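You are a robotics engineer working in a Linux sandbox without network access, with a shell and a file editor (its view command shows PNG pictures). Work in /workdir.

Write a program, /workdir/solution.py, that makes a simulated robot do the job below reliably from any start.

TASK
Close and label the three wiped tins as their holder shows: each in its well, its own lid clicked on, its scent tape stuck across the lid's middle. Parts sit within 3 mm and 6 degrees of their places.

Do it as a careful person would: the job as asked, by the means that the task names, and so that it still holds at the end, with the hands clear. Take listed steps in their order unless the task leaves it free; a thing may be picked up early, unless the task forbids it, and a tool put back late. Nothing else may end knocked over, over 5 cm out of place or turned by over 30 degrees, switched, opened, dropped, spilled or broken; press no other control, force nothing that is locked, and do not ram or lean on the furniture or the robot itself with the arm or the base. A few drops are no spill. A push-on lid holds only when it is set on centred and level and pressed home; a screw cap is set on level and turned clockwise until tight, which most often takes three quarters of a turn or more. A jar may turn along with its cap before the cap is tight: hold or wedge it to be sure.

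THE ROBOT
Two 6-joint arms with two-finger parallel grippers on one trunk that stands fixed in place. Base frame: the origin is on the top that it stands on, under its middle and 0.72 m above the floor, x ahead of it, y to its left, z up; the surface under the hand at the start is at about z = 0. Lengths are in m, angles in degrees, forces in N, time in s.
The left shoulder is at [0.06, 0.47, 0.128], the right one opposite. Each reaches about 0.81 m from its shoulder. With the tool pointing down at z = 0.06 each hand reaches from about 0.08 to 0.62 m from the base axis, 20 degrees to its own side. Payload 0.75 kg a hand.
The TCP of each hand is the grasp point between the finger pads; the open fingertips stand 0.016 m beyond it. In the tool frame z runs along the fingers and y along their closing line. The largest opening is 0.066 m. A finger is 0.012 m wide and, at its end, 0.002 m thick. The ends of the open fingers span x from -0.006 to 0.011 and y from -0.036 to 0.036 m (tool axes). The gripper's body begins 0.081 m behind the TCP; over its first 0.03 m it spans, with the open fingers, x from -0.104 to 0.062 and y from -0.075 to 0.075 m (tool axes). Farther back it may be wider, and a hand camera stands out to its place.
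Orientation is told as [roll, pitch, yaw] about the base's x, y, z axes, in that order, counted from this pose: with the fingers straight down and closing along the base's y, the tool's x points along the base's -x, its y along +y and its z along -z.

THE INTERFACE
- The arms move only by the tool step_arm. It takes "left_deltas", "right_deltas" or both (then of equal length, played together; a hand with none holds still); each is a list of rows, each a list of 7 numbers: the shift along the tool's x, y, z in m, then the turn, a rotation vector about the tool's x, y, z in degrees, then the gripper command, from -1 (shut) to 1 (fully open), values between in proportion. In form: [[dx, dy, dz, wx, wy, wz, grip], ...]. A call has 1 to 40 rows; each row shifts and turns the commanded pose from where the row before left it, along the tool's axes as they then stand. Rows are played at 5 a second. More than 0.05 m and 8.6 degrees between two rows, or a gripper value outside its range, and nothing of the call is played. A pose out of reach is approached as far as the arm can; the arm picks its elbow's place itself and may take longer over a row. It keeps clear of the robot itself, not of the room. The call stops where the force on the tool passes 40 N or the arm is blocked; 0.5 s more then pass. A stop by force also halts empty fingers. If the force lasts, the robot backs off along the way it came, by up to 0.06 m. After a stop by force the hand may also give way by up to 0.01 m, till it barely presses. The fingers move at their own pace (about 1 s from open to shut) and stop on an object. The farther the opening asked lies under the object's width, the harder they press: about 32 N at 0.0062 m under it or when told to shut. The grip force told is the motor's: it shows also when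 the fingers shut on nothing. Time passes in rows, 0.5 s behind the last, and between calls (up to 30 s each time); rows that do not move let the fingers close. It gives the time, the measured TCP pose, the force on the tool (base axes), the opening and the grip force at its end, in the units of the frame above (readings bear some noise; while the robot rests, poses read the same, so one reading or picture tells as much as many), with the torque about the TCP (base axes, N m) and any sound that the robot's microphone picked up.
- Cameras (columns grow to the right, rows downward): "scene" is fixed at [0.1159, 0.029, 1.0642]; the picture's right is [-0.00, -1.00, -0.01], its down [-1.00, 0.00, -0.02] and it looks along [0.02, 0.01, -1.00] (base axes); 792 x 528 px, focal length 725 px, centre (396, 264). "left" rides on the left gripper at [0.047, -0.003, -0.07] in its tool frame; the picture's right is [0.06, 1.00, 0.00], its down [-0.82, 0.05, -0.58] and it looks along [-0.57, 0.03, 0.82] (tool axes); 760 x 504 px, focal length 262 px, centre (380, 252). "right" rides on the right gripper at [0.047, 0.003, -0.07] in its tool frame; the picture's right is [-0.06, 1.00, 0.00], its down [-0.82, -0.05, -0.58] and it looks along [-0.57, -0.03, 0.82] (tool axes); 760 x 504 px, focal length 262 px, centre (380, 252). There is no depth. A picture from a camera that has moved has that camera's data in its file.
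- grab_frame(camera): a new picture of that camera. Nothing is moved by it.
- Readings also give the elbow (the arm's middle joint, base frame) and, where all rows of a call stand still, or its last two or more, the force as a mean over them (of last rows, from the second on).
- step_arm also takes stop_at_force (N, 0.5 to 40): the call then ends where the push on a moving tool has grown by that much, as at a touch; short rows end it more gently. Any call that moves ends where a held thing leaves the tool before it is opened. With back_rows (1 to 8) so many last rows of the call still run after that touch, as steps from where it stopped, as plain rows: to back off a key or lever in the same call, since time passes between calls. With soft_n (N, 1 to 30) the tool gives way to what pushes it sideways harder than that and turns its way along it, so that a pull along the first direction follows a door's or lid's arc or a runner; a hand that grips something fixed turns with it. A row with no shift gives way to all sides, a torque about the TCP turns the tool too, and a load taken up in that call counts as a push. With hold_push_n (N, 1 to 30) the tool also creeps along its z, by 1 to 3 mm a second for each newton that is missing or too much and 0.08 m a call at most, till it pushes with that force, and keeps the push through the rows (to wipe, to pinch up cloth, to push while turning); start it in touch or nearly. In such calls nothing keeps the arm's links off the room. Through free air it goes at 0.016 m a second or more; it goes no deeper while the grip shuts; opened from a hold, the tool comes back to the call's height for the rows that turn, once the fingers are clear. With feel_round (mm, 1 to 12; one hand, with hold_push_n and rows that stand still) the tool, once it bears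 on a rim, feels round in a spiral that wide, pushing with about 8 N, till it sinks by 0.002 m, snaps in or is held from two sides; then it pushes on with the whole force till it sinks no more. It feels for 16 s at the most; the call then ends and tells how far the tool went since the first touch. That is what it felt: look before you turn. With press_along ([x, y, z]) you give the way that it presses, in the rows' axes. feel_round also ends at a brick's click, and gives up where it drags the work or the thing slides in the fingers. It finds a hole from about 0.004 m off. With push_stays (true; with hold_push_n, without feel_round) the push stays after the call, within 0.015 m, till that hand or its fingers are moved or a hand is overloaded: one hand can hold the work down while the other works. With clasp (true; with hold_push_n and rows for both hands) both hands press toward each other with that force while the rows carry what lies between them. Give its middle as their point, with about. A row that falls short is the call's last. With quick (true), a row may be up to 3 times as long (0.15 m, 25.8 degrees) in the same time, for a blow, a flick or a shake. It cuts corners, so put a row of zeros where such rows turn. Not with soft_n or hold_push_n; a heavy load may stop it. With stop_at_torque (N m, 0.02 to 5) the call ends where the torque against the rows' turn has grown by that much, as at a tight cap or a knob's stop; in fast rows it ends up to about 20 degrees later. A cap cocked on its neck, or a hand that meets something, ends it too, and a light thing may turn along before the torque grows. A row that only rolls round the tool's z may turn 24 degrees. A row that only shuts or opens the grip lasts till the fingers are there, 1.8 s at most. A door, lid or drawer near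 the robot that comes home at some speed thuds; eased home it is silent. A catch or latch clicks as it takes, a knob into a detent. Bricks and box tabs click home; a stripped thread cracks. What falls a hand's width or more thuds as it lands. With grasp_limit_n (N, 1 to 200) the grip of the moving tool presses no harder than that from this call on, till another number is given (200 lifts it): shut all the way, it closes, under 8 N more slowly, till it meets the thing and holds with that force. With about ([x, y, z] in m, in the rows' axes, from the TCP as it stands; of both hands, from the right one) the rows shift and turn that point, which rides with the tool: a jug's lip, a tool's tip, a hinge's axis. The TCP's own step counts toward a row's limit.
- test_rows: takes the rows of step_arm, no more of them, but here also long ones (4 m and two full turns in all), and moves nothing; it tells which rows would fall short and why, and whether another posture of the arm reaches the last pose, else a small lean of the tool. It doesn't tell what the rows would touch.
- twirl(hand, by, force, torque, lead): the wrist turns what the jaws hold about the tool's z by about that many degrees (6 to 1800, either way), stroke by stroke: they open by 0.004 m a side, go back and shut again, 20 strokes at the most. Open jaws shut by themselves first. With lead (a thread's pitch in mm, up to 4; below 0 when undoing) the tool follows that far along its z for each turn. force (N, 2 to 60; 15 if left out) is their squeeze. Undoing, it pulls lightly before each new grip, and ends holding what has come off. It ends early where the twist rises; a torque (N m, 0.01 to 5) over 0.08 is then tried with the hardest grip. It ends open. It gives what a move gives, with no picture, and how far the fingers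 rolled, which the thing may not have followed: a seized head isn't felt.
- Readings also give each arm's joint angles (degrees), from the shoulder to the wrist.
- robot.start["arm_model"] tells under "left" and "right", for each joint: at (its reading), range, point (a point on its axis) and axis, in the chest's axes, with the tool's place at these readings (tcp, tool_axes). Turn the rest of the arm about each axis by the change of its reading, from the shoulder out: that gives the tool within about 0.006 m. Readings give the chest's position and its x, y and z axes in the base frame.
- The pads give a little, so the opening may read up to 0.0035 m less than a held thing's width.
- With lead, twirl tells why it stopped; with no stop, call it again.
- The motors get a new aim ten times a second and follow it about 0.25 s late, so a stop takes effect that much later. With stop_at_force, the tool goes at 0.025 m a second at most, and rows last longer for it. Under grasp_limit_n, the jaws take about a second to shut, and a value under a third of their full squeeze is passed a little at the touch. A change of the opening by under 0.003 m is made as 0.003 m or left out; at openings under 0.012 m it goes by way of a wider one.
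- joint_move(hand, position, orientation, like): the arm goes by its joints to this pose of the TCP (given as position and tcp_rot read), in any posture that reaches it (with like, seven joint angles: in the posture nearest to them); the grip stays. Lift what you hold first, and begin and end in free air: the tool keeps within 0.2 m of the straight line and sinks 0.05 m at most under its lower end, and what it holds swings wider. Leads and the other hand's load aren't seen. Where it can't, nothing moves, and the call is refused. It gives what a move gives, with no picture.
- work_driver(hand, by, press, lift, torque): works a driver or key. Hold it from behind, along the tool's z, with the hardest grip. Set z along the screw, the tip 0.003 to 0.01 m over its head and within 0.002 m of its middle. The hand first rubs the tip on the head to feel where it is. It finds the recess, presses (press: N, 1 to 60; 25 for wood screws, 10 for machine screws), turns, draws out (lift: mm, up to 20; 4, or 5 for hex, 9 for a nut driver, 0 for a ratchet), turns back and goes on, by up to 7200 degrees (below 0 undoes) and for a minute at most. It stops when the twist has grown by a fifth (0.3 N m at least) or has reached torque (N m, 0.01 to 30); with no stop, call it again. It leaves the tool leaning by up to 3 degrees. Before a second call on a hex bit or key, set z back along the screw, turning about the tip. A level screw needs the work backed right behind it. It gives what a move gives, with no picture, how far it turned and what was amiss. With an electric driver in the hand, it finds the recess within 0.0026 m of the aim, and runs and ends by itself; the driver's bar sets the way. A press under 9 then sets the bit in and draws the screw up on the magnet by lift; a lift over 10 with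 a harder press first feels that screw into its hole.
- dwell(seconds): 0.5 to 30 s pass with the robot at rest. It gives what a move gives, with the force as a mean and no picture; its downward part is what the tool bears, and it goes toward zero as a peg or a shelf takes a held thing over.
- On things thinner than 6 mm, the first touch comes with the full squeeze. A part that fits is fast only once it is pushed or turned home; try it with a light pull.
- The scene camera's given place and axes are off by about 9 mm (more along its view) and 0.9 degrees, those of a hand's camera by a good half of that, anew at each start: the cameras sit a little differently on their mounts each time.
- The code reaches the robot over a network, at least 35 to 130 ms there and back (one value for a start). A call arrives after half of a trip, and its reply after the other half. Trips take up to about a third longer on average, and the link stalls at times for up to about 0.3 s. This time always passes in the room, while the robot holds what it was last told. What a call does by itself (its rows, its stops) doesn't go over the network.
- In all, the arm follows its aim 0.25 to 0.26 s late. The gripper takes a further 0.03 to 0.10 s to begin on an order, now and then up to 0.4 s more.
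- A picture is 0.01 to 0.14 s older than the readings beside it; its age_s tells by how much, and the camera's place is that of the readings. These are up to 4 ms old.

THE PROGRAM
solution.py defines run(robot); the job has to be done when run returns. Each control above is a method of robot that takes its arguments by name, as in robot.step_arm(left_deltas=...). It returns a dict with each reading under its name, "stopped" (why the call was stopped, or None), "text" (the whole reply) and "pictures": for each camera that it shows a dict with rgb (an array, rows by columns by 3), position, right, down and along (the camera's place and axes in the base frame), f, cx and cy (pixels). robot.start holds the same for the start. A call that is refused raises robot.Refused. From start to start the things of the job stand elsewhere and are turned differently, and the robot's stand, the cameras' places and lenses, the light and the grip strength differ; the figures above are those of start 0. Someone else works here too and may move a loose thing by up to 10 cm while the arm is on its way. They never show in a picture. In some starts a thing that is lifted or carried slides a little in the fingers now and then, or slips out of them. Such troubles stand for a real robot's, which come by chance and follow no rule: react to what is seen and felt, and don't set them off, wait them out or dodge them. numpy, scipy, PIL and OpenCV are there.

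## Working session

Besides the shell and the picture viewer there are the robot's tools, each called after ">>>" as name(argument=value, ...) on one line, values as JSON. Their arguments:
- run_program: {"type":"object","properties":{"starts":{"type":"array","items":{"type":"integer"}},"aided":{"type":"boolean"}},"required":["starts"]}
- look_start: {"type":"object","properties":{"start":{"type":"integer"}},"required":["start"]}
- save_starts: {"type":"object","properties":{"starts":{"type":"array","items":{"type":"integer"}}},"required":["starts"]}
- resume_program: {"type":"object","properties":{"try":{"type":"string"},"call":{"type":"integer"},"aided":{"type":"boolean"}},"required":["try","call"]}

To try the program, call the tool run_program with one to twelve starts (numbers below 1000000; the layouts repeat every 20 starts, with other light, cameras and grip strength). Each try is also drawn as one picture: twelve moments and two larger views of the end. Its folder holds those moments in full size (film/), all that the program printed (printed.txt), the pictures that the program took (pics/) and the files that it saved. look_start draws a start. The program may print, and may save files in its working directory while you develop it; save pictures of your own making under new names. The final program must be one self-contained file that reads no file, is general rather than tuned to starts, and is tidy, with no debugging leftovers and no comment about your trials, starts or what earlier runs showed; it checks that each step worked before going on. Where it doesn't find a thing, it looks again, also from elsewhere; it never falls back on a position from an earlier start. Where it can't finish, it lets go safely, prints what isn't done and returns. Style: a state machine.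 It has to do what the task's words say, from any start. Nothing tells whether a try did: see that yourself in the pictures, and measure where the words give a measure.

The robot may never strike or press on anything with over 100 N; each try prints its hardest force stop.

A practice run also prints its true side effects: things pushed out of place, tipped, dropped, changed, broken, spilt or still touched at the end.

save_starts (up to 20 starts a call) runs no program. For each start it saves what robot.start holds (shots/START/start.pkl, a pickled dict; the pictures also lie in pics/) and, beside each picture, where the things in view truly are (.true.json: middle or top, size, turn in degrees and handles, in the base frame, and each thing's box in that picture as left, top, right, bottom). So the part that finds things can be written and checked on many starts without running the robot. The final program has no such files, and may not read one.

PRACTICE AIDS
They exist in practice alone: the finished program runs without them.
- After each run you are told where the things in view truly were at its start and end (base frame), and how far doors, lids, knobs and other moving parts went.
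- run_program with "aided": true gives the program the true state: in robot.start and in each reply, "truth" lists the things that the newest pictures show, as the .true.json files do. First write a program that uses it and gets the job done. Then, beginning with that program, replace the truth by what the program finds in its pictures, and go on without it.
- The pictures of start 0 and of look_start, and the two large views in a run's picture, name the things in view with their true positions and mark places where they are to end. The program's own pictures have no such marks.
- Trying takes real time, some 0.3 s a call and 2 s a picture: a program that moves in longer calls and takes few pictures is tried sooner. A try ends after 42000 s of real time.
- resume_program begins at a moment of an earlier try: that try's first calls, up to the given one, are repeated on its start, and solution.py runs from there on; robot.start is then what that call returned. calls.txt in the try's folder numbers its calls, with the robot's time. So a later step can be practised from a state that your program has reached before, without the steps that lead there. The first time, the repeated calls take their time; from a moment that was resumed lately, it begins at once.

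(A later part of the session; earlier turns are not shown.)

```bash
cd /workdir && ls . src dev runs && cat src/p1_geom.py src/p2_vision.py
```

```text
.:
__pycache__
dev
pics
runs
shots
solution.py
src
start0
tmp

dev:
S.py
a1.py
a2.py
a3.py
a4.py
b1.py
b2.py
b3.py
b4.py
b5.py
b6.py
b7.py
b8.py
b9.py
build.sh
c1.py
c2.py
crop.py
e1.py
e10.py
e2.py
e3.py
e4.py
e5.py
e6.py
e7.py
e8.py
e9.py
lib0.py
mont.py
show.py
vis0.py
x0.py

runs:
002_start1
003_start0
004_start0
004_start3
005_start0
006_start0
007_start0
007_start5
008_start1
008_start17
008_start20
009_start1
009_start20
010_start0
011_start0
012_start0
013_start0
014_start0

src:
p1_geom.py
p2_vision.py
p3_arm.py
"""Close and label three tins as their holder shows.

The left hand seats each tin and clicks its lid on, the right hand brings the tape, and the left hand rubs it down.
The arms' readings are some millimetres and degrees off, so every fine move is made from a hand camera's picture:
edge models of the things are fitted to it, and a Kalman filter learns the arms' errors along with the things' places.
"""
import itertools

import cv2
import numpy as np
from scipy.spatial.transform import Rotation

UP = np.array([0.0, 0.0, 1.0])
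DOWNWARD = np.diag([-1.0, 1.0, -1.0])      # tool axes with the fingers straight down
TIP = np.array([0.0032, 0.0, 0.016])       # middle of the fingertips, from the TCP
OPEN = 0.066

HOLDER_TOP, HOLDER_HALF = 0.022, (0.125, 0.05)
WELL_X, WELL_Y, WELL_RADIUS, WELL_FLOOR = (-0.08, 0.0, 0.08), 0.0127, 0.0293, 0.010
LEGEND_X, LEGEND_Y = 0.1228, (-0.0477, -0.0233)
DOT_X, DOT_Y = -0.0277, -0.0355            # a legend's colour dot, from its well's x
TRAY_FLOOR = 0.004
TIN_HEIGHT, TIN_RADIUS, RIM_RADII = 0.038, 0.028, (0.026, 0.0268)
LID_HEIGHT, LID_RADIUS, BEAD_RADII = 0.012, 0.029, (0.0235, 0.0252)
BLOCK_TOP, BLOCK_HALF = 0.0703, (0.075, 0.03)
TAPE_LENGTH, TAPE_WIDTH = 0.048, 0.018


# ---------------------------------------------------------------- geometry

def turn(vector):
    return Rotation.from_rotvec(vector).as_matrix()


def about(axis, degrees):
    return Rotation.from_euler(axis, degrees, degrees=True).as_matrix()


def rotvec(matrix):
    return Rotation.from_matrix(matrix).as_rotvec()


def skew(v):
    return np.array([[0, -v[2], v[1]], [v[2], 0, -v[0]], [-v[1], v[0], 0]])


def norm(v):
    return float(np.linalg.norm(v))


def orthonormal(columns):
    u, _, vt = np.linalg.svd(np.array(columns, float).T)
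    return u @ vt


class Pose:
    """A position and axes. A twist is a shift and a rotation vector about the position, both in the outer frame."""

    def __init__(self, p=(0, 0, 0), R=np.eye(3)):
        self.p, self.R = np.array(p, float), np.array(R, float)

    def __matmul__(self, other):
        return Pose(self.p + self.R @ other.p, self.R @ other.R)

    def __call__(self, points):
        return np.asarray(points, float) @ self.R.T + self.p

    def inverse(self):
        return Pose(-self.R.T @ self.p, self.R.T)

    def shifted(self, shift):
        return Pose(self.p + shift, self.R)

    def twisted(self, twist):
        return Pose(self.p + twist[:3], turn(twist[3:]) @ self.R)

    def twist_to(self, other):
        return np.r_[other.p - self.p, rotvec(other.R @ self.R.T)]

    @property
    def yaw(self):
        return float(np.degrees(np.arctan2(self.R[1, 0], self.R[0, 0])))

    @property
    def tilt(self):
        return float(np.degrees(np.arccos(np.clip(self.R[2, 2], -1, 1))))


def flat(x, y, z, yaw=0.0):
    return Pose((x, y, z), about("z", yaw))


class Chain:
    """An arm's kinematics, from its six joints to the TCP."""

    def __init__(self, model, chest):
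        self.used = [i for i, axis in enumerate(model["axis"]) if np.any(axis)]
        axes = np.array(model["axis"])[self.used]
        self.axes = axes / np.linalg.norm(axes, axis=1, keepdims=True)
        self.points = np.array(model["point"])[self.used] + chest
        self.rest = np.radians(model["at"])[self.used]
        self.limits = np.radians(model["range"])[self.used].T
        self.tool = Pose(np.array(model["tcp"]) + chest, orthonormal(model["tool_axes"]))

    def forward(self, q):
        """The TCP's pose, its Jacobian, and the joints' places."""
        link, axes, points = Pose(), [], []
        for axis, point, R in zip(self.axes, self.points, turn(self.axes * (q - self.rest)[:, None])):
            axes.append(link.R @ axis)
            points.append(link(point))
            link = link @ Pose(point - R @ point, R)
        tcp, axes, points = link @ self.tool, np.array(axes), np.array(points)
        return tcp, np.vstack([np.cross(axes, tcp.p - points).T, axes.T]), points

    def inverse(self, goal, q):
        """The joints nearest to q for that pose of the TCP, and the error left."""
        for _ in range(40):
            tcp, J, _ = self.forward(q)
            error = tcp.twist_to(goal)
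            if norm(error) < 1e-6:
                break
            step = np.linalg.solve(J.T @ J + 1e-5 * np.eye(6), J.T @ error)
            q = q + step / max(1.0, np.abs(step).max() / 0.3)
        return q, norm(error)




class Trouble(Exception):
    """A step didn't work; the message says how."""
# ---------------------------------------------------------------- edge models

class Edges:
    """Points on a thing's edges with their tangents; sign is +1 where the left side is the brighter, 0 if unknown."""

    def __init__(self, points, tangents, sign=0):
        self.points, self.tangents = points, tangents
        self.sign = np.zeros(len(points)) + sign

    def __add__(self, other):
        return Edges(np.vstack([self.points, other.points]), np.vstack([self.tangents, other.tangents]),
                     np.r_[self.sign, other.sign])

    def __getitem__(self, keep):
        return Edges(self.points[keep], self.tangents[keep], self.sign[keep])

    def placed(self, pose):
        return Edges(pose(self.points), self.tangents @ pose.R.T, self.sign)


def line(a, b, count, sign=0):
    a, b = np.array(a, float), np.array(b, float)
    share = (np.arange(count)[:, None] + 0.5) / count
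    return Edges(a + (b - a) * share, np.tile((b - a) / norm(b - a), (count, 1)), sign)


def circle(radius, count, centre=(0, 0, 0)):
    angle = np.arange(count) * 2 * np.pi / count
    cos, sin = np.cos(angle), np.sin(angle)
    return Edges(np.c_[cos, sin, 0 * cos] * radius + centre, np.c_[-sin, cos, 0 * cos])


def rectangle(x0, x1, y0, y1, along, across, sign):
    return (line((x0, y0, 0), (x1, y0, 0), along, sign) + line((x1, y0, 0), (x1, y1, 0), across, sign)
            + line((x1, y1, 0), (x0, y1, 0), along, sign) + line((x0, y1, 0), (x0, y0, 0), across, sign))


def holder_edges():
    x, y = HOLDER_HALF
    edges = rectangle(-LEGEND_X, LEGEND_X, *LEGEND_Y, 60, 14, 1) + line((x, y, 0), (-x, y, 0), 60)
    edges += line((x, -0.02, 0), (x, y, 0), 24) + line((-x, y, 0), (-x, -0.02, 0), 24)
    for well in WELL_X:
        edges += circle(WELL_RADIUS, 56, (well, WELL_Y, 0))
    return edges


def finger_corners(side, width):
    """A finger's two tip corners in the tool frame, and the ways its outer and inner edges run back from them."""
    y = side * (width / 2 + 0.0001)
    return (np.array([0.0084, y, 0.016]), np.array([-0.002, y, 0.016]),
            np.array([0.178, side * 0.517, -1]), np.array([-0.353, side * 0.097, -1]))


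def finger_edges(side, width):
    a, b, outer, inner = finger_corners(side, width)
    return (line(a + outer * 0.028, a + outer * 0.002, 30, -side) + line(a + (b - a) * 0.12, b + (a - b) * 0.12, 14, -side)
            + line(b + inner * 0.002, b + inner * 0.045, 30, -side))


HOLDER_EDGES = holder_edges()
TIN_EDGES = circle(RIM_RADII[0], 90) + circle(RIM_RADII[1], 90)
LID_EDGES = circle(BEAD_RADII[0], 90) + circle(BEAD_RADII[1], 90)
TAPE_EDGES = rectangle(-TAPE_LENGTH / 2, TAPE_LENGTH / 2, -TAPE_WIDTH / 2, TAPE_WIDTH / 2, 32, 16, 1)


# ---------------------------------------------------------------- pictures

class Fit:
    """A fitted pose, the information matrix of its twist, and how many of the edge points in view agree with it."""

    def __init__(self, pose, information, agreeing, visible):
        self.pose, self.information, self.agreeing, self.visible = pose, information, agreeing, visible
        self.quality = agreeing / max(visible, 1)


def sample(image, pixels, interpolation=cv2.INTER_LINEAR):
    pixels = np.clip(pixels, -99, 9999).astype(np.float32)
    return cv2.remap(image, pixels[..., 0], pixels[..., 1], interpolation)


class View:
    """A picture, its camera's pose, and a mask of the pixels that are free of the robot and of things in front."""

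    def __init__(self, picture):
        self.rgb = np.ascontiguousarray(picture["rgb"], np.uint8)
        self.image = cv2.GaussianBlur(np.sqrt(self.rgb.astype(np.float32) + 4), (0, 0), 0.7)
        self.camera = Pose(picture["position"], orthonormal([picture[k] for k in ("right", "down", "along")]))
        self.focal, self.centre = picture["f"], np.array([picture["cx"], picture["cy"]]) - 0.5
        self.free = np.pad(np.ones(np.subtract(self.rgb.shape[:2], 8), np.uint8), 4)

    def project(self, points):
        local = (np.asarray(points) - self.camera.p) @ self.camera.R
        return local[..., :2] / np.maximum(local[..., 2:], 1e-3) * self.focal + self.centre

    def hide(self, points, margin=3):
        hull = cv2.convexHull(np.clip(self.project(points), -9999, 9999).astype(np.int32))
        cv2.fillConvexPoly(self.free, hull, 0)
        cv2.polylines(self.free, [hull], True, 0, 2 * margin + 1)

    def sees(self, points):
        return sample(self.free, self.project(points)[None], cv2.INTER_NEAREST)[0] > 0

    def plan(self, pose, half_x, half_y, step):
        """The picture as it falls on the pose's xy plane (columns along x, rows along y), and where that is valid."""
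        x, y = (np.arange(-round(half / step), round(half / step) + 1) * step for half in (half_x, half_y))
        pixels = self.project(pose(np.stack(np.broadcast_arrays(x[None], y[:, None], 0.0), -1)))
        magnified = self.focal * step / norm(pose.p - self.camera.p)
        rgb = cv2.GaussianBlur(self.rgb, (0, 0), 0.4 * magnified) if magnified > 1.5 else self.rgb
        return sample(rgb, pixels).astype(np.float32), sample(self.free, pixels, cv2.INTER_NEAREST)

    def outline(self, edges):
        """The edge points' pixels, with the directions along the edge and to its left."""
        pixels = self.project(edges.points)
        along = self.project(edges.points + edges.tangents * 1e-4) - pixels
        along /= np.linalg.norm(along, axis=1, keepdims=True) + 1e-12
        return pixels, along, np.c_[along[:, 1], -along[:, 0]]

    def find_edges(self, edges, reach):
        """For each edge point the best step in the picture across it: pixel, normal, whether found, whether in view."""
        pixels, along, normal = self.outline(edges)
        offsets = np.arange(-reach - 1, reach + 1.01, 0.5)
        across = pixels[:, None] + normal[:, None] * offsets[None, :, None]
        profile = sum(sample(self.image, across + k * along[:, None], cv2.INTER_CUBIC) for k in (-1, 0, 1)) / 3
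        slope, offsets = profile[:, 2:] - profile[:, :-2], offsets[1:-1]
        strength = np.linalg.norm(slope, axis=2) * (edges.sign[:, None] * slope.sum(2) >= 0)
        peaks = (strength[:, 1:-1] >= strength[:, :-2]) & (strength[:, 1:-1] > strength[:, 2:])
        score = peaks * strength[:, 1:-1] * np.exp(-0.5 * (offsets[1:-1] / reach) ** 2)
        best, each = score.argmax(1) + 1, np.arange(len(pixels))
        before, top, after = (strength[each, best + k] for k in (-1, 0, 1))
        offset = offsets[best] + 0.25 * (before - after) / np.minimum(before - 2 * top + after, -1e-6)
        visible = self.sees(edges.points)
        return pixels + normal * offset[:, None], normal, visible & (score.max(1) > 0.12), visible

    def fit(self, edges, pose, sigma, reaches, prior=None):
        """Move the pose until the edges lie on the picture's; sigma is how far each twist part may leave the prior."""
        prior, stiffness = prior or pose, np.diag(1 / np.square(sigma))
        for reach in reaches:
            target, normal, found, visible = self.find_edges(edges.placed(pose), reach)
            if found.sum() < 12:
                return Fit(pose, np.zeros((6, 6)), 0, visible.sum())
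            target, normal, local_points = target[found], normal[found], edges.points[found]
            for round_ in range(4):
                points = pose(local_points)
                error = ((self.project(points) - target) * normal).sum(1)
                local = (points - self.camera.p) @ self.camera.R
                gradient = np.c_[normal, -(normal * local[:, :2]).sum(1) / local[:, 2]] * self.focal / local[:, 2:]
                gradient = gradient @ self.camera.R.T
                J = np.c_[gradient, np.cross(points - pose.p, gradient)]
                scale = max(reach / (2 + 1.5 * round_), 0.5)
                weight = 1 / (scale ** 2 + error ** 2) / 8      # neighbouring points err alike
                information = J.T @ (J * weight[:, None])
                pull = J.T @ (weight * error) + stiffness @ prior.twist_to(pose)
                pose = pose.twisted(-np.linalg.solve(information + stiffness, pull))
        return Fit(pose, information, float(np.exp(-(error / 0.8) ** 2).sum()), visible.sum())


def spread(shift, height, tilt, yaw):
    return np.array([shift, shift, height, np.radians(tilt), np.radians(tilt), np.radians(yaw)])


def correlate(image, valid, template):
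    """Normalised correlation of a template with the valid part of an image, for each place of the template's middle."""
    def total(a, b):
        return cv2.filter2D(a, -1, b, borderType=cv2.BORDER_CONSTANT)

    valid, ones = valid.astype(np.float32), np.ones(template.shape[:2], np.float32)
    count = np.maximum(total(valid, ones), 1)
    product = image_power = template_power = 0
    for a, b in zip(cv2.split(image), cv2.split(template)):
        a = (a - a.mean()) * valid
        sum_a, sum_b = total(a, ones), total(valid, b)
        product += total(a, b) - sum_a * sum_b / count
        image_power += total(a * a, ones) - sum_a ** 2 / count
        template_power += total(valid, b * b) - sum_b ** 2 / count
    return product / np.sqrt(np.maximum(image_power, 1e-2) * np.maximum(template_power, 1e-2)) * (count / ones.size) ** 0.3


def peaks_of(score, count, apart):
    """The best local maxima of a score map: value, and column and row from the map's middle."""
    rows, columns = np.nonzero(score >= cv2.dilate(score, np.ones((2 * apart + 1, 2 * apart + 1))))
    order = np.argsort(-score[rows, columns])[:count]
    middle = (np.array(score.shape[::-1]) - 1) / 2
    return [(float(score[rows[i], columns[i]]), np.array([columns[i], rows[i]]) - middle) for i in order]


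def shade_and_warmth(rgb):
    """Two channels that tell the things apart under any light: log brightness, and red against blue."""
    log = np.log(rgb + 12)
    return np.dstack([log.mean(2), log[..., 0] - log[..., 2]]).astype(np.float32)


def paint(half_x, half_y, step, ground, patches):
    """A plan view in shade and warmth: a ground, and patches given as a test on x and y with their colour."""
    x, y = np.meshgrid(*(np.arange(-round(half / step), round(half / step) + 1) * step for half in (half_x, half_y)))
    rgb = np.zeros(x.shape + (3,), np.float32) + ground
    for inside, colour in patches:
        rgb[inside(x, y)] = colour
    return shade_and_warmth(rgb)


WOOD, DARK_WOOD, WELL_SHADE, PAPER, LINER = (175, 120, 70), (95, 65, 50), (70, 50, 40), (195, 185, 180), (105, 108, 108)


def holder_template(step):
    return paint(HOLDER_HALF[0] + 0.012, HOLDER_HALF[1] + 0.012, step, WOOD, [
        (lambda x, y: (abs(x) < HOLDER_HALF[0]) & (abs(y) < HOLDER_HALF[1]), DARK_WOOD),
        (lambda x, y: np.min([np.hypot(x - well, y - WELL_Y) for well in WELL_X], 0) < WELL_RADIUS, WELL_SHADE),
        (lambda x, y: (abs(x) < LEGEND_X) & (y > LEGEND_Y[0]) & (y < LEGEND_Y[1]), PAPER)])


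def search_plan(view, template, guess, reach, yaws, step, count=1):
    """Poses near the guess at which the template best matches the picture's plan view, best first, with their scores."""
    template = cv2.GaussianBlur(template, (0, 0), 1.0)
    half_y, half_x = np.array(template.shape[:2]) * step / 2
    found = []
    for yaw in yaws:
        frame = guess @ flat(0, 0, 0, yaw)
        rgb, valid = view.plan(frame, half_x + reach, half_y + reach, step)
        score = correlate(cv2.GaussianBlur(shade_and_warmth(rgb), (0, 0), 1.0), cv2.erode(valid, np.ones((3, 3))), template)
        rows, columns = np.array(template.shape[:2]) // 2
        for value, place in peaks_of(score[rows:-rows, columns:-columns], count, 4):
            found.append((value, frame @ Pose((*place * step, 0))))
    return sorted(found, key=lambda item: -item[0])[:count]




def calibrate_mount(pictures, tcp, width):
    """The hand camera's true pose in the tool frame, from the open fingers' outline; None if they aren't made out.

    The brightest value of each pixel over several pictures sets the black fingers off from any ground.
    """
    view = View(dict(pictures[-1], rgb=np.max([picture["rgb"] for picture in pictures], 0)))
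    view.camera = tcp.inverse() @ view.camera
    edges = finger_edges(-1, width) + finger_edges(1, width)
    level = cv2.GaussianBlur(np.log(view.rgb.max(2).astype(np.float32) + 15), (0, 0), 1.5)
    shifts = np.stack(np.meshgrid(*[np.arange(-48, 49, 2)] * 2), -1).reshape(-1, 1, 2)
    guesses = []
    for depth in np.arange(-0.016, 0.0161, 0.002):
        pixels, _, normal = view.outline(edges.placed(Pose(-depth * view.camera.R[:, 2])))
        step = 3 * normal * edges.sign[:, None]
        contrast = sample(level, pixels + step + shifts) - sample(level, pixels - step + shifts)
        score = np.minimum(contrast, 0.7).sum(1)
        across = shifts[score.argmax(), 0] * (0.085 + depth) / view.focal
        guesses.append((score.max(), Pose(view.camera.R @ np.r_[across, -depth])))
    fits = [view.fit(edges, guess, spread(0.01, 0.01, 0.4, 0.4), (6, 4, 3, 2), Pose())
            for _, guess in sorted(guesses, key=lambda item: -item[0])[:4]]
    best = max(fits, key=lambda fit: fit.agreeing)
    return best.pose.inverse() @ view.camera if best.quality > 0.8 else None


def finger_body(side, width):
    """Points whose hull holds a finger, as far as its own camera sees it."""
    a, b, outer, inner = finger_corners(side, width)
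    thick = np.array([0, side * 0.002, 0])
    return np.array([a, b, a + thick, b + thick, a + outer * 0.06, b + inner * 0.095, b + inner * 0.095 + thick * 30])


def ring_scores(view, frame, radii, half, step):
    """For each place in the frame's plane, how well the picture's edges run round it between these radii."""
    border = round(0.032 / step)
    rgb, valid = view.plan(frame, half + border * step, half + border * step, step)
    valid = cv2.erode(valid, np.ones((3, 3))).astype(np.float32)
    smooth = cv2.GaussianBlur(np.sqrt(rgb + 4), (0, 0), 0.7)
    gx, gy = cv2.Sobel(smooth, -1, 1, 0) / 8, cv2.Sobel(smooth, -1, 0, 1) / 8
    weight = valid / ((gx * gx + gy * gy).sum(2) + 0.02)
    x, y = np.meshgrid(*[np.arange(-border, border + 1) * step] * 2)
    radius, angle = np.hypot(x, y), np.arctan2(y, x)
    ring = np.exp(-0.5 * ((radius - np.clip(radius, *radii)) / (0.7 * step)) ** 2)

    def total(image, kernel):
        return cv2.filter2D(image, -1, (kernel / ring.sum()).astype(np.float32))[border:-border, border:-border]

    score = total((gx * gx - gy * gy).sum(2) * weight, ring * np.cos(2 * angle))
    score += total((2 * gx * gy).sum(2) * weight, ring * np.sin(2 * angle))
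    return score / np.sqrt(np.maximum(total(valid, ring), 0.3))


def cylinder(top, radius, height):
    """Points round a cylinder that hangs from this pose."""
    rim = circle(radius, 24).points
    return top(np.vstack([rim, rim - UP * height]))


def degraded(fit, camera, shift, along, tilt):
    """A fit's information, allowing for errors of the model: a shift, a share of the distance, and a tilt in degrees."""
    ray = np.r_[fit.pose.p - camera.p, 0, 0, 0] * along
    noise = np.diag(np.square(spread(shift, shift, tilt, 0.3 * tilt))) + np.outer(ray, ray)
    return np.linalg.solve(np.eye(6) + fit.information @ noise, fit.information)
```

```bash
cd /workdir && cat src/p3_arm.py dev/x0.py dev/e9.py dev/e10.py
```

```text
# ---------------------------------------------------------------- what is believed

class Belief:
    """An extended Kalman filter over each arm's errors and each thing's place (x, y, z, yaw in degrees).

    An arm's errors are six joint offsets, a shift of its base, and a twist of its tool.
    """
    ARM_SIGMA = np.r_[np.radians([1.5, 0.4, 0.4, 3, 3, 3]), 0.01, 0.01, 0.002, [0.0007] * 3, np.radians([0.25] * 3)]
    ARM_DRIFT = np.r_[np.radians([0.03] * 6), [0.0001] * 3, [0.00002] * 3, np.radians([0.01] * 3)]

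    def __init__(self):
        self.mean, self.covariance, self.index = np.zeros(0), np.zeros((0, 0)), {}

    def __getitem__(self, name):
        return self.mean[self.index[name]]

    def set(self, name, mean, sigma):
        if name not in self.index:
            self.index[name] = np.arange(len(mean)) + len(self.mean)
            self.mean, self.covariance = np.pad(self.mean, (0, len(mean))), np.pad(self.covariance, (0, len(mean)))
        own = self.index[name]
        self.mean[own] = mean
        self.covariance[own, :] = self.covariance[:, own] = 0
        self.covariance[own, own] = np.square(sigma)

    def put(self, name, pose, shift, height, yaw=10.0):
        self.set(name, [*pose.p, pose.yaw], [shift, shift, height, yaw])

    def loosen(self, name, sigma):
        self.covariance[self.index[name], self.index[name]] += np.square(sigma)

    def pose(self, name):
        return flat(*self[name])

    def update(self, arm, name, camera, seen, information, gate=6.0):
        """Take in that the arm's camera, if it had this pose, sees the thing there; unless that is too surprising."""
        own = np.r_[self.index[arm.side], self.index[name]]

        def miss(state):
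            return (camera @ (arm.true_pose(arm.q, state[:-4]) @ arm.mount).inverse() @ flat(*state[-4:])).twist_to(seen)

        mean = self.mean
        for _ in range(3):
            error = miss(mean[own])
            H = np.array([error - miss(mean[own] + step) for step in 1e-6 * np.eye(len(own))]).T / 1e-6
            error = error + H @ (mean - self.mean)[own]
            cross = self.covariance[:, own] @ H.T
            weight = np.linalg.solve(np.eye(6) + information @ H @ cross[own], information)
            mean = self.mean + cross @ weight @ error
        surprise = float(np.sqrt(max(error @ weight @ error, 0)))
        if surprise < gate:
            covariance = self.covariance - cross @ weight @ cross.T
            self.mean, self.covariance = mean, (covariance + covariance.T) / 2
        self.surprise = surprise
        return surprise < gate


# ---------------------------------------------------------------- an arm

class Arm:
    """Moves a hand to true poses. It plans in the joints, and leads each joint by what its friction and load hold back."""

    def __init__(self, robot, side, belief):
        self.robot, self.side, self.belief = robot, side, belief
        self.chain = Chain(robot.start["arm_model"][side], np.array(robot.start["chest position"]))
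        belief.set(side, np.zeros(len(Belief.ARM_SIGMA)), Belief.ARM_SIGMA)
        self.mount, self.opening = None, OPEN
        self.take(robot.start)
        self.aim, self.anchored = self.q + self.lead(self.q, 0), False

    def take(self, reply):
        """Keep the readings of a reply."""
        self.reply = reply
        self.read = Pose(reply[self.side + "_position"], about("xyz", reply[self.side + "_tcp_rot"]) @ DOWNWARD)
        self.q = self.chain.inverse(self.read, np.radians(reply[self.side + "_joint angles"])[self.chain.used])[0]
        self.width = reply[self.side + "_width"]

    def true_pose(self, q, errors):
        return self.chain.forward(q + errors[:6])[0].shifted(errors[6:9]) @ Pose().twisted(errors[9:])

    @property
    def pose(self):
        return self.true_pose(self.q, self.belief[self.side])

    def joints_for(self, goal, near):
        """The joint readings at which the TCP truly has that pose; None if it is out of reach."""
        errors = self.belief[self.side]
        q, miss = self.chain.inverse((goal @ Pose().twisted(errors[9:]).inverse()).shifted(-errors[6:9]), near + errors[:6])
        q = q - errors[:6]
        margin = np.radians([2, 2, 8, 2, 2, 2])
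        return q if miss < 1e-4 and np.all((q > self.chain.limits[0] + margin) & (q < self.chain.limits[1] - margin)) else None

    def lead(self, q, way):
        """How far a command must lie beyond the joints; way is +1 or -1 for those that move, 0 for those that rest."""
        tcp, J, points = self.chain.forward(q)
        lever = np.cross(J[3:, 1], points[4] - points[1] + 0.3 * (tcp.p - points[4]))[2]
        sag = np.radians([0, 0.17 + 3.2 * lever, -0.38, 0, -0.05, 0])
        friction = np.radians([0.17, 0.07 + 2.22 * abs(lever), 0.36, 0.15, 0.2, 0.19])
        return sag + friction * way

    def rows_to(self, aims):
        """The rows of step_arm that take the command through these joints."""
        rows, here = [], self.chain.forward(self.aim)[0]
        for aim in aims:
            there = self.chain.forward(aim)[0]
            twist = here.twist_to(there)
            count = int(max(norm(twist[:3]) / 0.049, np.degrees(norm(twist[3:])) / 8.4)) + 1
            for _ in range(count):
                local = np.r_[twist[:3] @ here.R, np.degrees(twist[3:] @ here.R)] / count
                rows.append([*map(float, local), 2 * self.opening / OPEN - 1])
                here = here.twisted(twist / count)
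        return rows

    def play(self, aims, **options):
        """Send the command through these joints; tell whether it got through."""
        rows = self.rows_to(aims)
        for first in range(0, len(rows), 40):
            self.take(self.robot.step_arm(**{self.side + "_deltas": rows[first:first + 40]}, **options))
            if self.reply["stopped"] or "hold_push_n" in options:
                self.aim, self.anchored = self.q + self.lead(self.q, 0), False
                return not self.reply["stopped"]
        self.aim = aims[-1]
        return True

    def path(self, goals, pace):
        """The joints along straight lines through the goals, pace metres apart."""
        joints, here = [self.q], self.pose
        for goal in goals:
            twist = here.twist_to(goal)
            count = int(max(norm(twist[:3]), 0.3 * norm(twist[3:])) / pace) + 1
            for step in range(1, count + 1):
                joints.append(self.joints_for(here.twisted(twist * step / count), joints[-1]))
                if joints[-1] is None:
                    raise Trouble(f"the {self.side} hand can't reach {np.round(goal.p, 3)}")
            here = goal
        return joints[1:]

    def move(self, *goals, pace=0.03, extra=0.0, **options):
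        """Go along straight lines through the goals; tell whether nothing stopped the arm."""
        aims, at, way = [], self.q, np.zeros(6)
        for q in self.path(goals, pace):
            moving = abs(q - at) > np.radians(0.06)
            way, at = np.where(moving, np.sign(q - at), way), np.where(moving, q, at)
            aims.append(q + self.lead(q, way) + extra)
        arrived = self.play(aims + aims[-1:], **options)
        self.shortfall = np.where((q - self.q) * way > 0, q - self.q, 0)
        return arrived

    def settle(self, goal, within=0.0006, tries=6):
        """Correct the hand's place until it is within so many metres of the goal; tell whether it got there."""
        extra = np.zeros(6)
        for _ in range(tries):
            miss = self.pose.twist_to(goal)
            if norm(miss[:3]) < within and norm(miss[3:]) < 20 * within:
                return True
            self.move(goal, pace=0.015, extra=extra)
            extra = np.where(self.shortfall * extra >= 0, extra, 0) * (self.shortfall != 0) + 0.7 * self.shortfall
            extra = np.clip(extra, -0.006, 0.006)
        return norm(self.pose.p - goal.p) < 2 * within

    def grip(self, opening, rows=2):
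        self.opening = opening
        self.play([self.aim] * rows)

    def anchor(self):
        """In free air, make the command known again after the robot has changed it."""
        aim = self.q + self.lead(self.q, 0)
        goal = self.chain.forward(aim)[0]
        angles = Rotation.from_matrix(goal.R @ DOWNWARD).as_euler("xyz", degrees=True)
        try:
            self.take(self.robot.joint_move(hand=self.side, position=goal.p.tolist(), orientation=angles.tolist(),
                                            like=self.reply[self.side + "_joint angles"]))
            self.aim, self.anchored = aim, not self.reply["stopped"]
        except self.robot.Refused:
            self.anchored = False
# experiment helpers on top of src
import pickle
np.set_printoptions(precision=2,suppress=True,linewidth=170)
U=np.array([1e3,1e3,1e3,57.3,57.3,57.3])
def things(T,name):
    T=T['things'] if isinstance(T,dict) else T
    return [t for t in T if t['name']==name]
def down(p,yaw=0,pitch=0,roll=0): return Pose(p,about('xyz',[roll,pitch,yaw])@DOWNWARD)
class X:
    def __init__(s,robot):
        s.robot=robot; s.B=Belief(); s.L=Arm(robot,'left',s.B); s.R=Arm(robot,'right',s.B); s.n=0; s.truth=robot.start.get('truth')
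    def pic(s,arm,tag=''):
        r=s.robot.grab_frame(camera=arm.side); s.truth=r.get('truth'); p=r['pictures'][arm.side]
        return p
    def look(s,arm,tag=''):
        p=s.pic(arm); v=View(p); v.camera=arm.pose@arm.mount; s.B.loosen(arm.side,Belief.ARM_DRIFT)
        for side in (-1,1): v.hide(arm.pose(finger_body(side,arm.width)),4)
        pickle.dump(dict(pic=p,cam=vars(v.camera),tool=vars(arm.pose),width=arm.width,truth=s.truth,q=arm.q,side=arm.side,mount=vars(arm.mount)),open(f'{s.n:03d}_{tag}.pkl','wb')); s.n+=1
        return v
    def holder(s,arm,v,wide=False):
        H=s.B.pose('holder')
        if wide:
            g=search_plan(v,holder_template(.003),H,.05,range(-8,9,4),.003,1)[0][1]
            f=max((v.fit(HOLDER_EDGES,Pose(v.camera.p+(g.p-v.camera.p)*k,g.R),spread(.03,.03,5,8),(12,8,5,3,2)) for k in (.93,1,1.07)),key=lambda f:f.agreeing)
        else: f=v.fit(HOLDER_EDGES,H,spread(.005,.005,2,2),(6,4,3,2))
        ok=f.quality>.5 and s.B.update(arm,'holder',v.camera,f.pose,degraded(f,v.camera,.00015,.002,.2))
        print('holder',arm.side,round(f.quality,2),f.visible,H.twist_to(f.pose)*U,ok,round(s.B.surprise,1)); v.camera=arm.pose@arm.mount
    def calibrate(s,arm):
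        sg=1 if arm.side=='left' else -1; H=s.B.pose('holder').p; shots=[]
        for d,e in ([((.03,.03,.17),(0,8,0)),((.0,.05,.15),(-60,0,-15)),((-.02,0,.15),(0,-15,0))] if sg>0 else [((.03,-.09,.17),(0,8,20)),((.0,-.08,.15),(60,0,25)),((-.02,-.06,.15),(0,-15,25))]):
            arm.move(down(H+d,*e)); shots.append((s.pic(arm),arm.reply))
        arm.mount=calibrate_mount([p for p,_ in shots],arm.read,arm.width); print('mount',arm.mount.p*1e3)
        for p,reply in shots:
            arm.take(reply); v=View(p); v.camera=arm.pose@arm.mount
            for side in (-1,1): v.hide(arm.pose(finger_body(side,arm.width)),4)
            s.holder(arm,v,True)
        print(arm.side,np.degrees(s.B[arm.side][:6]),s.B[arm.side][6:9]*1e3)
    def round(s,arm,v,name,reach=.012):
        P=s.B.pose(name); radii,E=(RIM_RADII,TIN_EDGES) if name[0]=='tin' else (BEAD_RADII,LID_EDGES)
        sc,pl=peaks_of(ring_scores(v,Pose(P.p),radii,reach,.0007),1,3)[0]
        f=v.fit(E,P.shifted(np.r_[pl*.0007,0]),spread(.003,.002,.7,1),(3,2,1.5))
        ok=s.B.update(arm,name,v.camera,f.pose,degraded(f,v.camera,.0002,.015,3))
        print(name,round(sc,2),round(f.quality,2),f.visible,P.twist_to(f.pose)*U,ok,round(s.B.surprise,1),s.B[name][:3]*1e3); v.camera=arm.pose@arm.mount
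    def inhand(s,arm,v,kind,held):
        f=v.fit(TIN_EDGES if kind=='tin' else LID_EDGES,arm.pose@held,spread(.002,.002,3,1),(6,4,3,2))
        h=arm.pose.inverse()@f.pose; print('inhand',round(f.quality,2),f.visible,held.p*1e3,held.twist_to(h)*U); return h
    def say(s,arm,tag): r=arm.reply; print(tag,arm.pose.p*1e3,'w',arm.width,'gf',r[arm.side+'_gripper_force'],'f',r[arm.side+'_contact_force'],r['stopped'],[l for l in r['text'].split('\n') if not l.startswith(('left_','right_','chest','t:','left joints','right joints'))])
    def tr(s,name,p):
        T=things(s.truth,name)
        if T: t=min(T,key=lambda t:norm(np.array(t['centre'][:2])-p[:2])); print('   truth',name,t['centre'],t.get('tilt'),t.get('yaw'),t.get('foot_top_z'),{k:v for k,v in t.items() if k not in ('name','centre','tilt','yaw','foot_top_z','size','box')})
    def start(s):
        h=things(s.truth,'tin holder')[0]; s.B.put('holder',flat(*h['centre'][:2],HOLDER_TOP,h['yaw']),.0004,.0001,.3)
        s.L.anchor(); s.R.anchor(); s.R.move(down([.25,-.4,.22])); s.L.move(down([.25,.45,.22]))
        s.truth=s.robot.grab_frame(camera='scene')['truth']
        for kind,name,z in (('tin','wiped tin',.042),('lid','push lid',.016)):
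            T=sorted(things(s.truth,name),key=lambda t:t['centre'][1])
            for c,t in zip(('black','gold','silver') if kind=='tin' else ('gold','silver','black'),T): s.B.put((kind,c),flat(*t['centre'][:2],z),.01,.0005)
        s.tapes=sorted(things(s.truth,'scent tape'),key=lambda t:t['centre'][1]); s.calibrate(s.L)
    def pick(s,name):
        A=s.L; kind=name[0]; depth=.021 if kind=='tin' else .009; P=s.B.pose(name)
        A.opening=OPEN; A.move(A.pose.shifted([0,0,max(0,.11-A.pose.p[2])]),down([*P.p[:2],.11]),down(P.p+[0,0,.045])); s.round(A,s.look(A,kind+'_above'),name)
        G=lambda h: down(s.B.pose(name).p+[0,0,h])@Pose(-TIP)
        A.settle(G(.006),.001); s.round(A,s.look(A,kind+'_near'),name,.004); A.settle(G(.006),.001)
        A.move(G(-depth),pace=.01); A.settle(G(-depth),.0008); s.say(A,'at')
        held=A.pose.inverse()@Pose(s.B.pose(name).p); held.p[1]=0
        A.grip(2*(TIN_RADIUS if kind=='tin' else LID_RADIUS)-.006,4); s.say(A,'shut')
        A.move(down([*A.pose.p[:2],.1])); h=s.inhand(A,s.look(A,kind+'_held'),kind,held); s.say(A,'up'); s.tr('wiped tin' if kind=='tin' else 'push lid',A.pose.p); print('   est',(A.pose@held).p*1e3,(A.pose@h).p*1e3)
        return held,h
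def tapeR(yaw,t,phi=0): return about('z',yaw)@about('y',-(90-t))@about('z',90)@DOWNWARD@about('y',phi)
def tipat(p,R): return Pose(p,R)@Pose(-TIP)
class XT(X):
    def resume(s):
        s.truth=s.robot.grab_frame(camera='scene')['truth']
        h=things(s.truth,'tin holder')[0]; s.B.put('holder',flat(*h['centre'][:2],HOLDER_TOP,h['yaw']),.0004,.0001,.3)
        s.L.anchor(); s.R.anchor(); s.L.move(s.L.pose.shifted([0,0,.08])); s.calibrate(s.L); s.L.move(down([.25,.45,.22])); s.calibrate(s.R); s.R.move(down([.25,-.3,.2]))
        s.truth=s.robot.grab_frame(camera='scene')['truth']
        for n,t in zip(('FIG','AMBER','PINE'),sorted(things(s.truth,'scent tape'),key=lambda t:t['centre'][1])): s.B.put(n,flat(*t['centre'][:2],BLOCK_TOP,t['yaw']),.005,.0003,3)
        for c,wx in (('gold',-.08),('black',0),('silver',.08)): s.B.put(('lid',c),Pose(s.B.pose('holder')([wx,WELL_Y,0.028])),.001,.0003)
    def tape(s,arm,v,name,reach=(8,5,3,2)):
        P=s.B.pose(name); f=v.fit(TAPE_EDGES,P,spread(.006,.001,.5,4),reach)
        ok=s.B.update(arm,name,v.camera,f.pose,degraded(f,v.camera,.0002,.01,3))
        print(name,round(f.quality,2),f.visible,P.twist_to(f.pose)*U,ok,round(s.B.surprise,1),s.B[name]*[1e3,1e3,1e3,1]); v.camera=arm.pose@arm.mount
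    def picktape(s,name,t=40,g=.008,phi=0,lift=.001):
        A=s.R; B=s.B; A.opening=.03
        def G(back,up=0,tt=t):
            P=B.pose(name); R=tapeR(P.yaw,tt,phi); return tipat(P([-TAPE_LENGTH/2+g,0,lift+up])-back*tapeR(P.yaw,tt)[:,2],R)
        A.move(G(.06,.03,80),G(.05,.01,60)); s.tape(A,s.look(A,'tape_far'),name)
        A.move(G(.025)); s.tape(A,s.look(A,'tape_near'),name,(4,3,2)); A.opening=.022
        A.settle(G(.02),.001); A.move(G(0),pace=.005); A.settle(G(0)); s.look(A,'tape_at'); s.say(A,'at'); print(A.pose.twist_to(G(0))*U)
        held=A.pose.inverse()@Pose(B.pose(name)([-TAPE_LENGTH/2+g,0,0]),B.pose(name).R@about('y',t))@Pose([TAPE_LENGTH/2-g,0,0]); held.p[1]=0
        A.grip(0,4); s.look(A,'tape_shut'); s.say(A,'shut'); s.tr('scent tape',A.pose.p)
        A.move(A.pose.shifted([0,0,.05]),pace=.006); s.look(A,'tape_up'); s.say(A,'up'); s.tr('scent tape',A.pose.p); print('   est',(A.pose@held).p*1e3,(A.pose@held).tilt,held.p*1e3)
        return held
def dump(s,f):
    pickle.dump(dict(B=vars(s.B),arms=[{k:(vars(v) if isinstance(v,Pose) else v) for k,v in vars(a).items() if k in ('aim','anchored','opening','mount')} for a in (s.L,s.R)],model=s.robot.start['arm_model']),open(f,'wb'))
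def restore(robot,f):
    d=pickle.load(open(f,'rb')); robot.start['arm_model']=d['model']; s=XT(robot); vars(s.B).update(d['B'])
    for a,v in zip((s.L,s.R),d['arms']): vars(a).update(v); a.mount=Pose(**v['mount'])
    return s
def run(robot):
    s=XT(robot); s.start(); A=s.L; B=s.B
    A.move(down([.25,.45,.2])); s.calibrate(s.R); s.R.move(down([.25,-.3,.2]))
    for n,t in zip(('FIG','AMBER','PINE'),s.tapes): B.put(n,flat(*t['centre'][:2],BLOCK_TOP,t['yaw']),.005,.0003,3)
    def refind(name,label):
        s.truth=robot.grab_frame(camera='scene')['truth']; taken=[B.pose(k).p for k in B.index if isinstance(k,tuple) and k[0]==name[0] and k!=name]
        for t in things(s.truth,label):
            if min(norm(p[:2]-t['centre'][:2]) for p in taken)>.02: B.put(name,flat(*t['centre'][:2],t['foot_top_z'][1]),.005,.0005)
    for colour,wx in (('gold',-.08),('black',0),('silver',.08)):
        held,h=s.pick(('tin',colour)); held=Pose([h.p[0],0,held.p[2]],held.R)
        W=lambda z,dx=0: Pose(B.pose('holder')([wx,WELL_Y,0])+[dx,0,z+TIN_HEIGHT])@held.inverse()
        A.move(W(.04,.045)); v=s.look(A,'well'); v.hide(cylinder(A.pose@held,TIN_RADIUS,TIN_HEIGHT)); s.holder(A,v)
        A.move(W(.01)); A.settle(W(.003)); A.move(W(-.015),pace=.004); s.say(A,'in')
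        A.move(A.pose); A.grip(OPEN,3); A.move(A.pose.shifted([0,0,.05])); B.put(('tin',colour),Pose(B.pose('holder')([wx,WELL_Y,.026])),.002,.0003)
        s.round(A,s.look(A,'seated'),('tin',colour),.005); s.tr('wiped tin',A.pose.p)
    for k,(colour,wx) in enumerate((('gold',-.08),('black',0),('silver',.08))):
        for attempt in range(2):
            held,h=s.pick(('lid',colour))
            if A.width>.055: break
            A.opening=OPEN; A.move(down([.25,.25,.2])); refind(('lid',colour),'push lid')
        held=Pose([h.p[0],0,held.p[2]],held.R)
        W=lambda z,dx=0: Pose(B.pose(('tin',colour)).p+[dx,0,z+LID_HEIGHT])@held.inverse()
        A.move(W(.03,.055)); v=s.look(A,'tin'); v.hide(cylinder(A.pose@held,LID_RADIUS,LID_HEIGHT)); s.round(A,v,('tin',colour),.004)
        A.move(W(.01)); A.settle(W(.003)); A.move(W(-.014),pace=.003); s.say(A,'on'); print(A.pose.twist_to(W(0))*U)
        A.move(A.pose); A.grip(OPEN,3); A.move(A.pose.shifted([0,0,.04])); B.put(('lid',colour),Pose(B.pose(('tin',colour)).p+[0,0,.003]),.001,.001)
        s.round(A,s.look(A,'lid_on'),('lid',colour),.004); s.tr('push lid',A.pose.p); C=B.pose(('lid',colour)).p; C[2]=.05
        A.grip(0,3); A.settle(tipat(C+[0,0,.005],DOWNWARD),.001)
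        a0=A.aim
        for d in (0,.004,.008,.012,.016,.020,.024,.028):
            q=A.joints_for(tipat(C-[0,0,d],DOWNWARD),A.q); A.play([q+A.lead(q,np.sign(q-A.q)*[0,1,0,0,0,0])]*2); s.say(A,f'd{d}')
            if 'snap' in A.reply['text'] or A.reply['stopped']: break
        A.move(A.pose.shifted([0,0,.03])); s.tr('push lid',A.pose.p); B.put(('lid',colour),Pose(C),.001,.0003)
    A.opening=OPEN; A.move(down([.25,.4,.2])); dump(s,'state.pkl')
def run(robot):
    s=restore(robot,'/workdir/runs/013_start0/state.pkl'); A=s.R; B=s.B; L=s.L
    for name,colour,t,az,g in (('FIG','gold',40,50,.007),('PINE','black',45,45,.007),('AMBER','silver',45,40,.005)):
        held=s.picktape(name,40,g); C=B.pose(('lid',colour)).p; u=about('z',az)[:,0]; side=about('z',az)[:,1]
        free=TAPE_LENGTH-g
        def G(h,t,back=0): return tipat(C+u*(-TAPE_LENGTH/2+g+back)+[0,0,h],tapeR(az,t))
        A.move(tipat(C+[-.01,-.08,.09],tapeR(az,t)),G(.06,t)); s.round(A,s.look(A,'lid'),('lid',colour),.004); C=B.pose(('lid',colour)).p
        Rl=about('z',az)@about('y',30)@about('z',-90)@DOWNWARD
        L.opening=OPEN; L.move(tipat(C+u*.07+[0,0,.09],Rl),tipat(C+u*.035+[0,0,.05],Rl))
        h0=free*np.sin(np.radians(t+4))
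        for k,h in enumerate([h0+.004,h0-.003,h0*.6,h0*.35,.005]):
            a=min(h,h0); G1=G(h,t,free-np.sqrt(free**2-a**2)*(1 if h>=h0 else .99))
            A.move(G1,pace=.004)
            if k==0: A.settle(G1,.0006); s.look(A,'own0')
            s.say(A,f'h{h:.3f}')
            if k in (0,1,4): s.look(L,f'side{k}'); s.tr('scent tape',C)
        s.look(A,'own_low'); print('C',C*1e3); s.tr('push lid',C)
        L.grip(0,3); P=C+u*.006; L.move(tipat(P+[0,0,.006],Rl),pace=.01); L.settle(tipat(P+[0,0,.006],Rl),.001); L.move(tipat(P-[0,0,.004],Rl),pace=.003); s.say(L,'pin')
        G0=A.pose; A.opening=.013; A.move(G0.shifted(-G0.R[:,1]*np.sign(-G0.R[2,1])*.006),pace=.002); s.say(A,'open'); s.say(L,'pin'); s.look(A,'open'); s.tr('scent tape',C)
        G0=A.pose
        for d in (.004,.008,.014,.025):
            A.move(G0.shifted(-u*d),pace=.002); s.say(A,f'back{d}'); s.look(A,'back'); s.tr('scent tape',C)
        A.move(A.pose.shifted(-u*.02+[0,0,.04])); s.say(L,'pin'); L.move(tipat(P+[0,0,.012],Rl),pace=.006)
        for d in (-.008,-.019,.018):
            P=C+u*d; L.move(tipat(P+[0,0,.008],Rl),pace=.01); L.move(tipat(P-[0,0,.003],Rl),tipat(P+[0,0,.008],Rl),pace=.004)
        A.move(tipat([.24,-.15,.18],tapeR(0,70)))
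        L.opening=OPEN; L.move(down(C+[0,0,.06])); s.look(L,'end'); s.tr('scent tape',C); s.tr('push lid',C)
        L.move(down([.25,.35,.2]))
```

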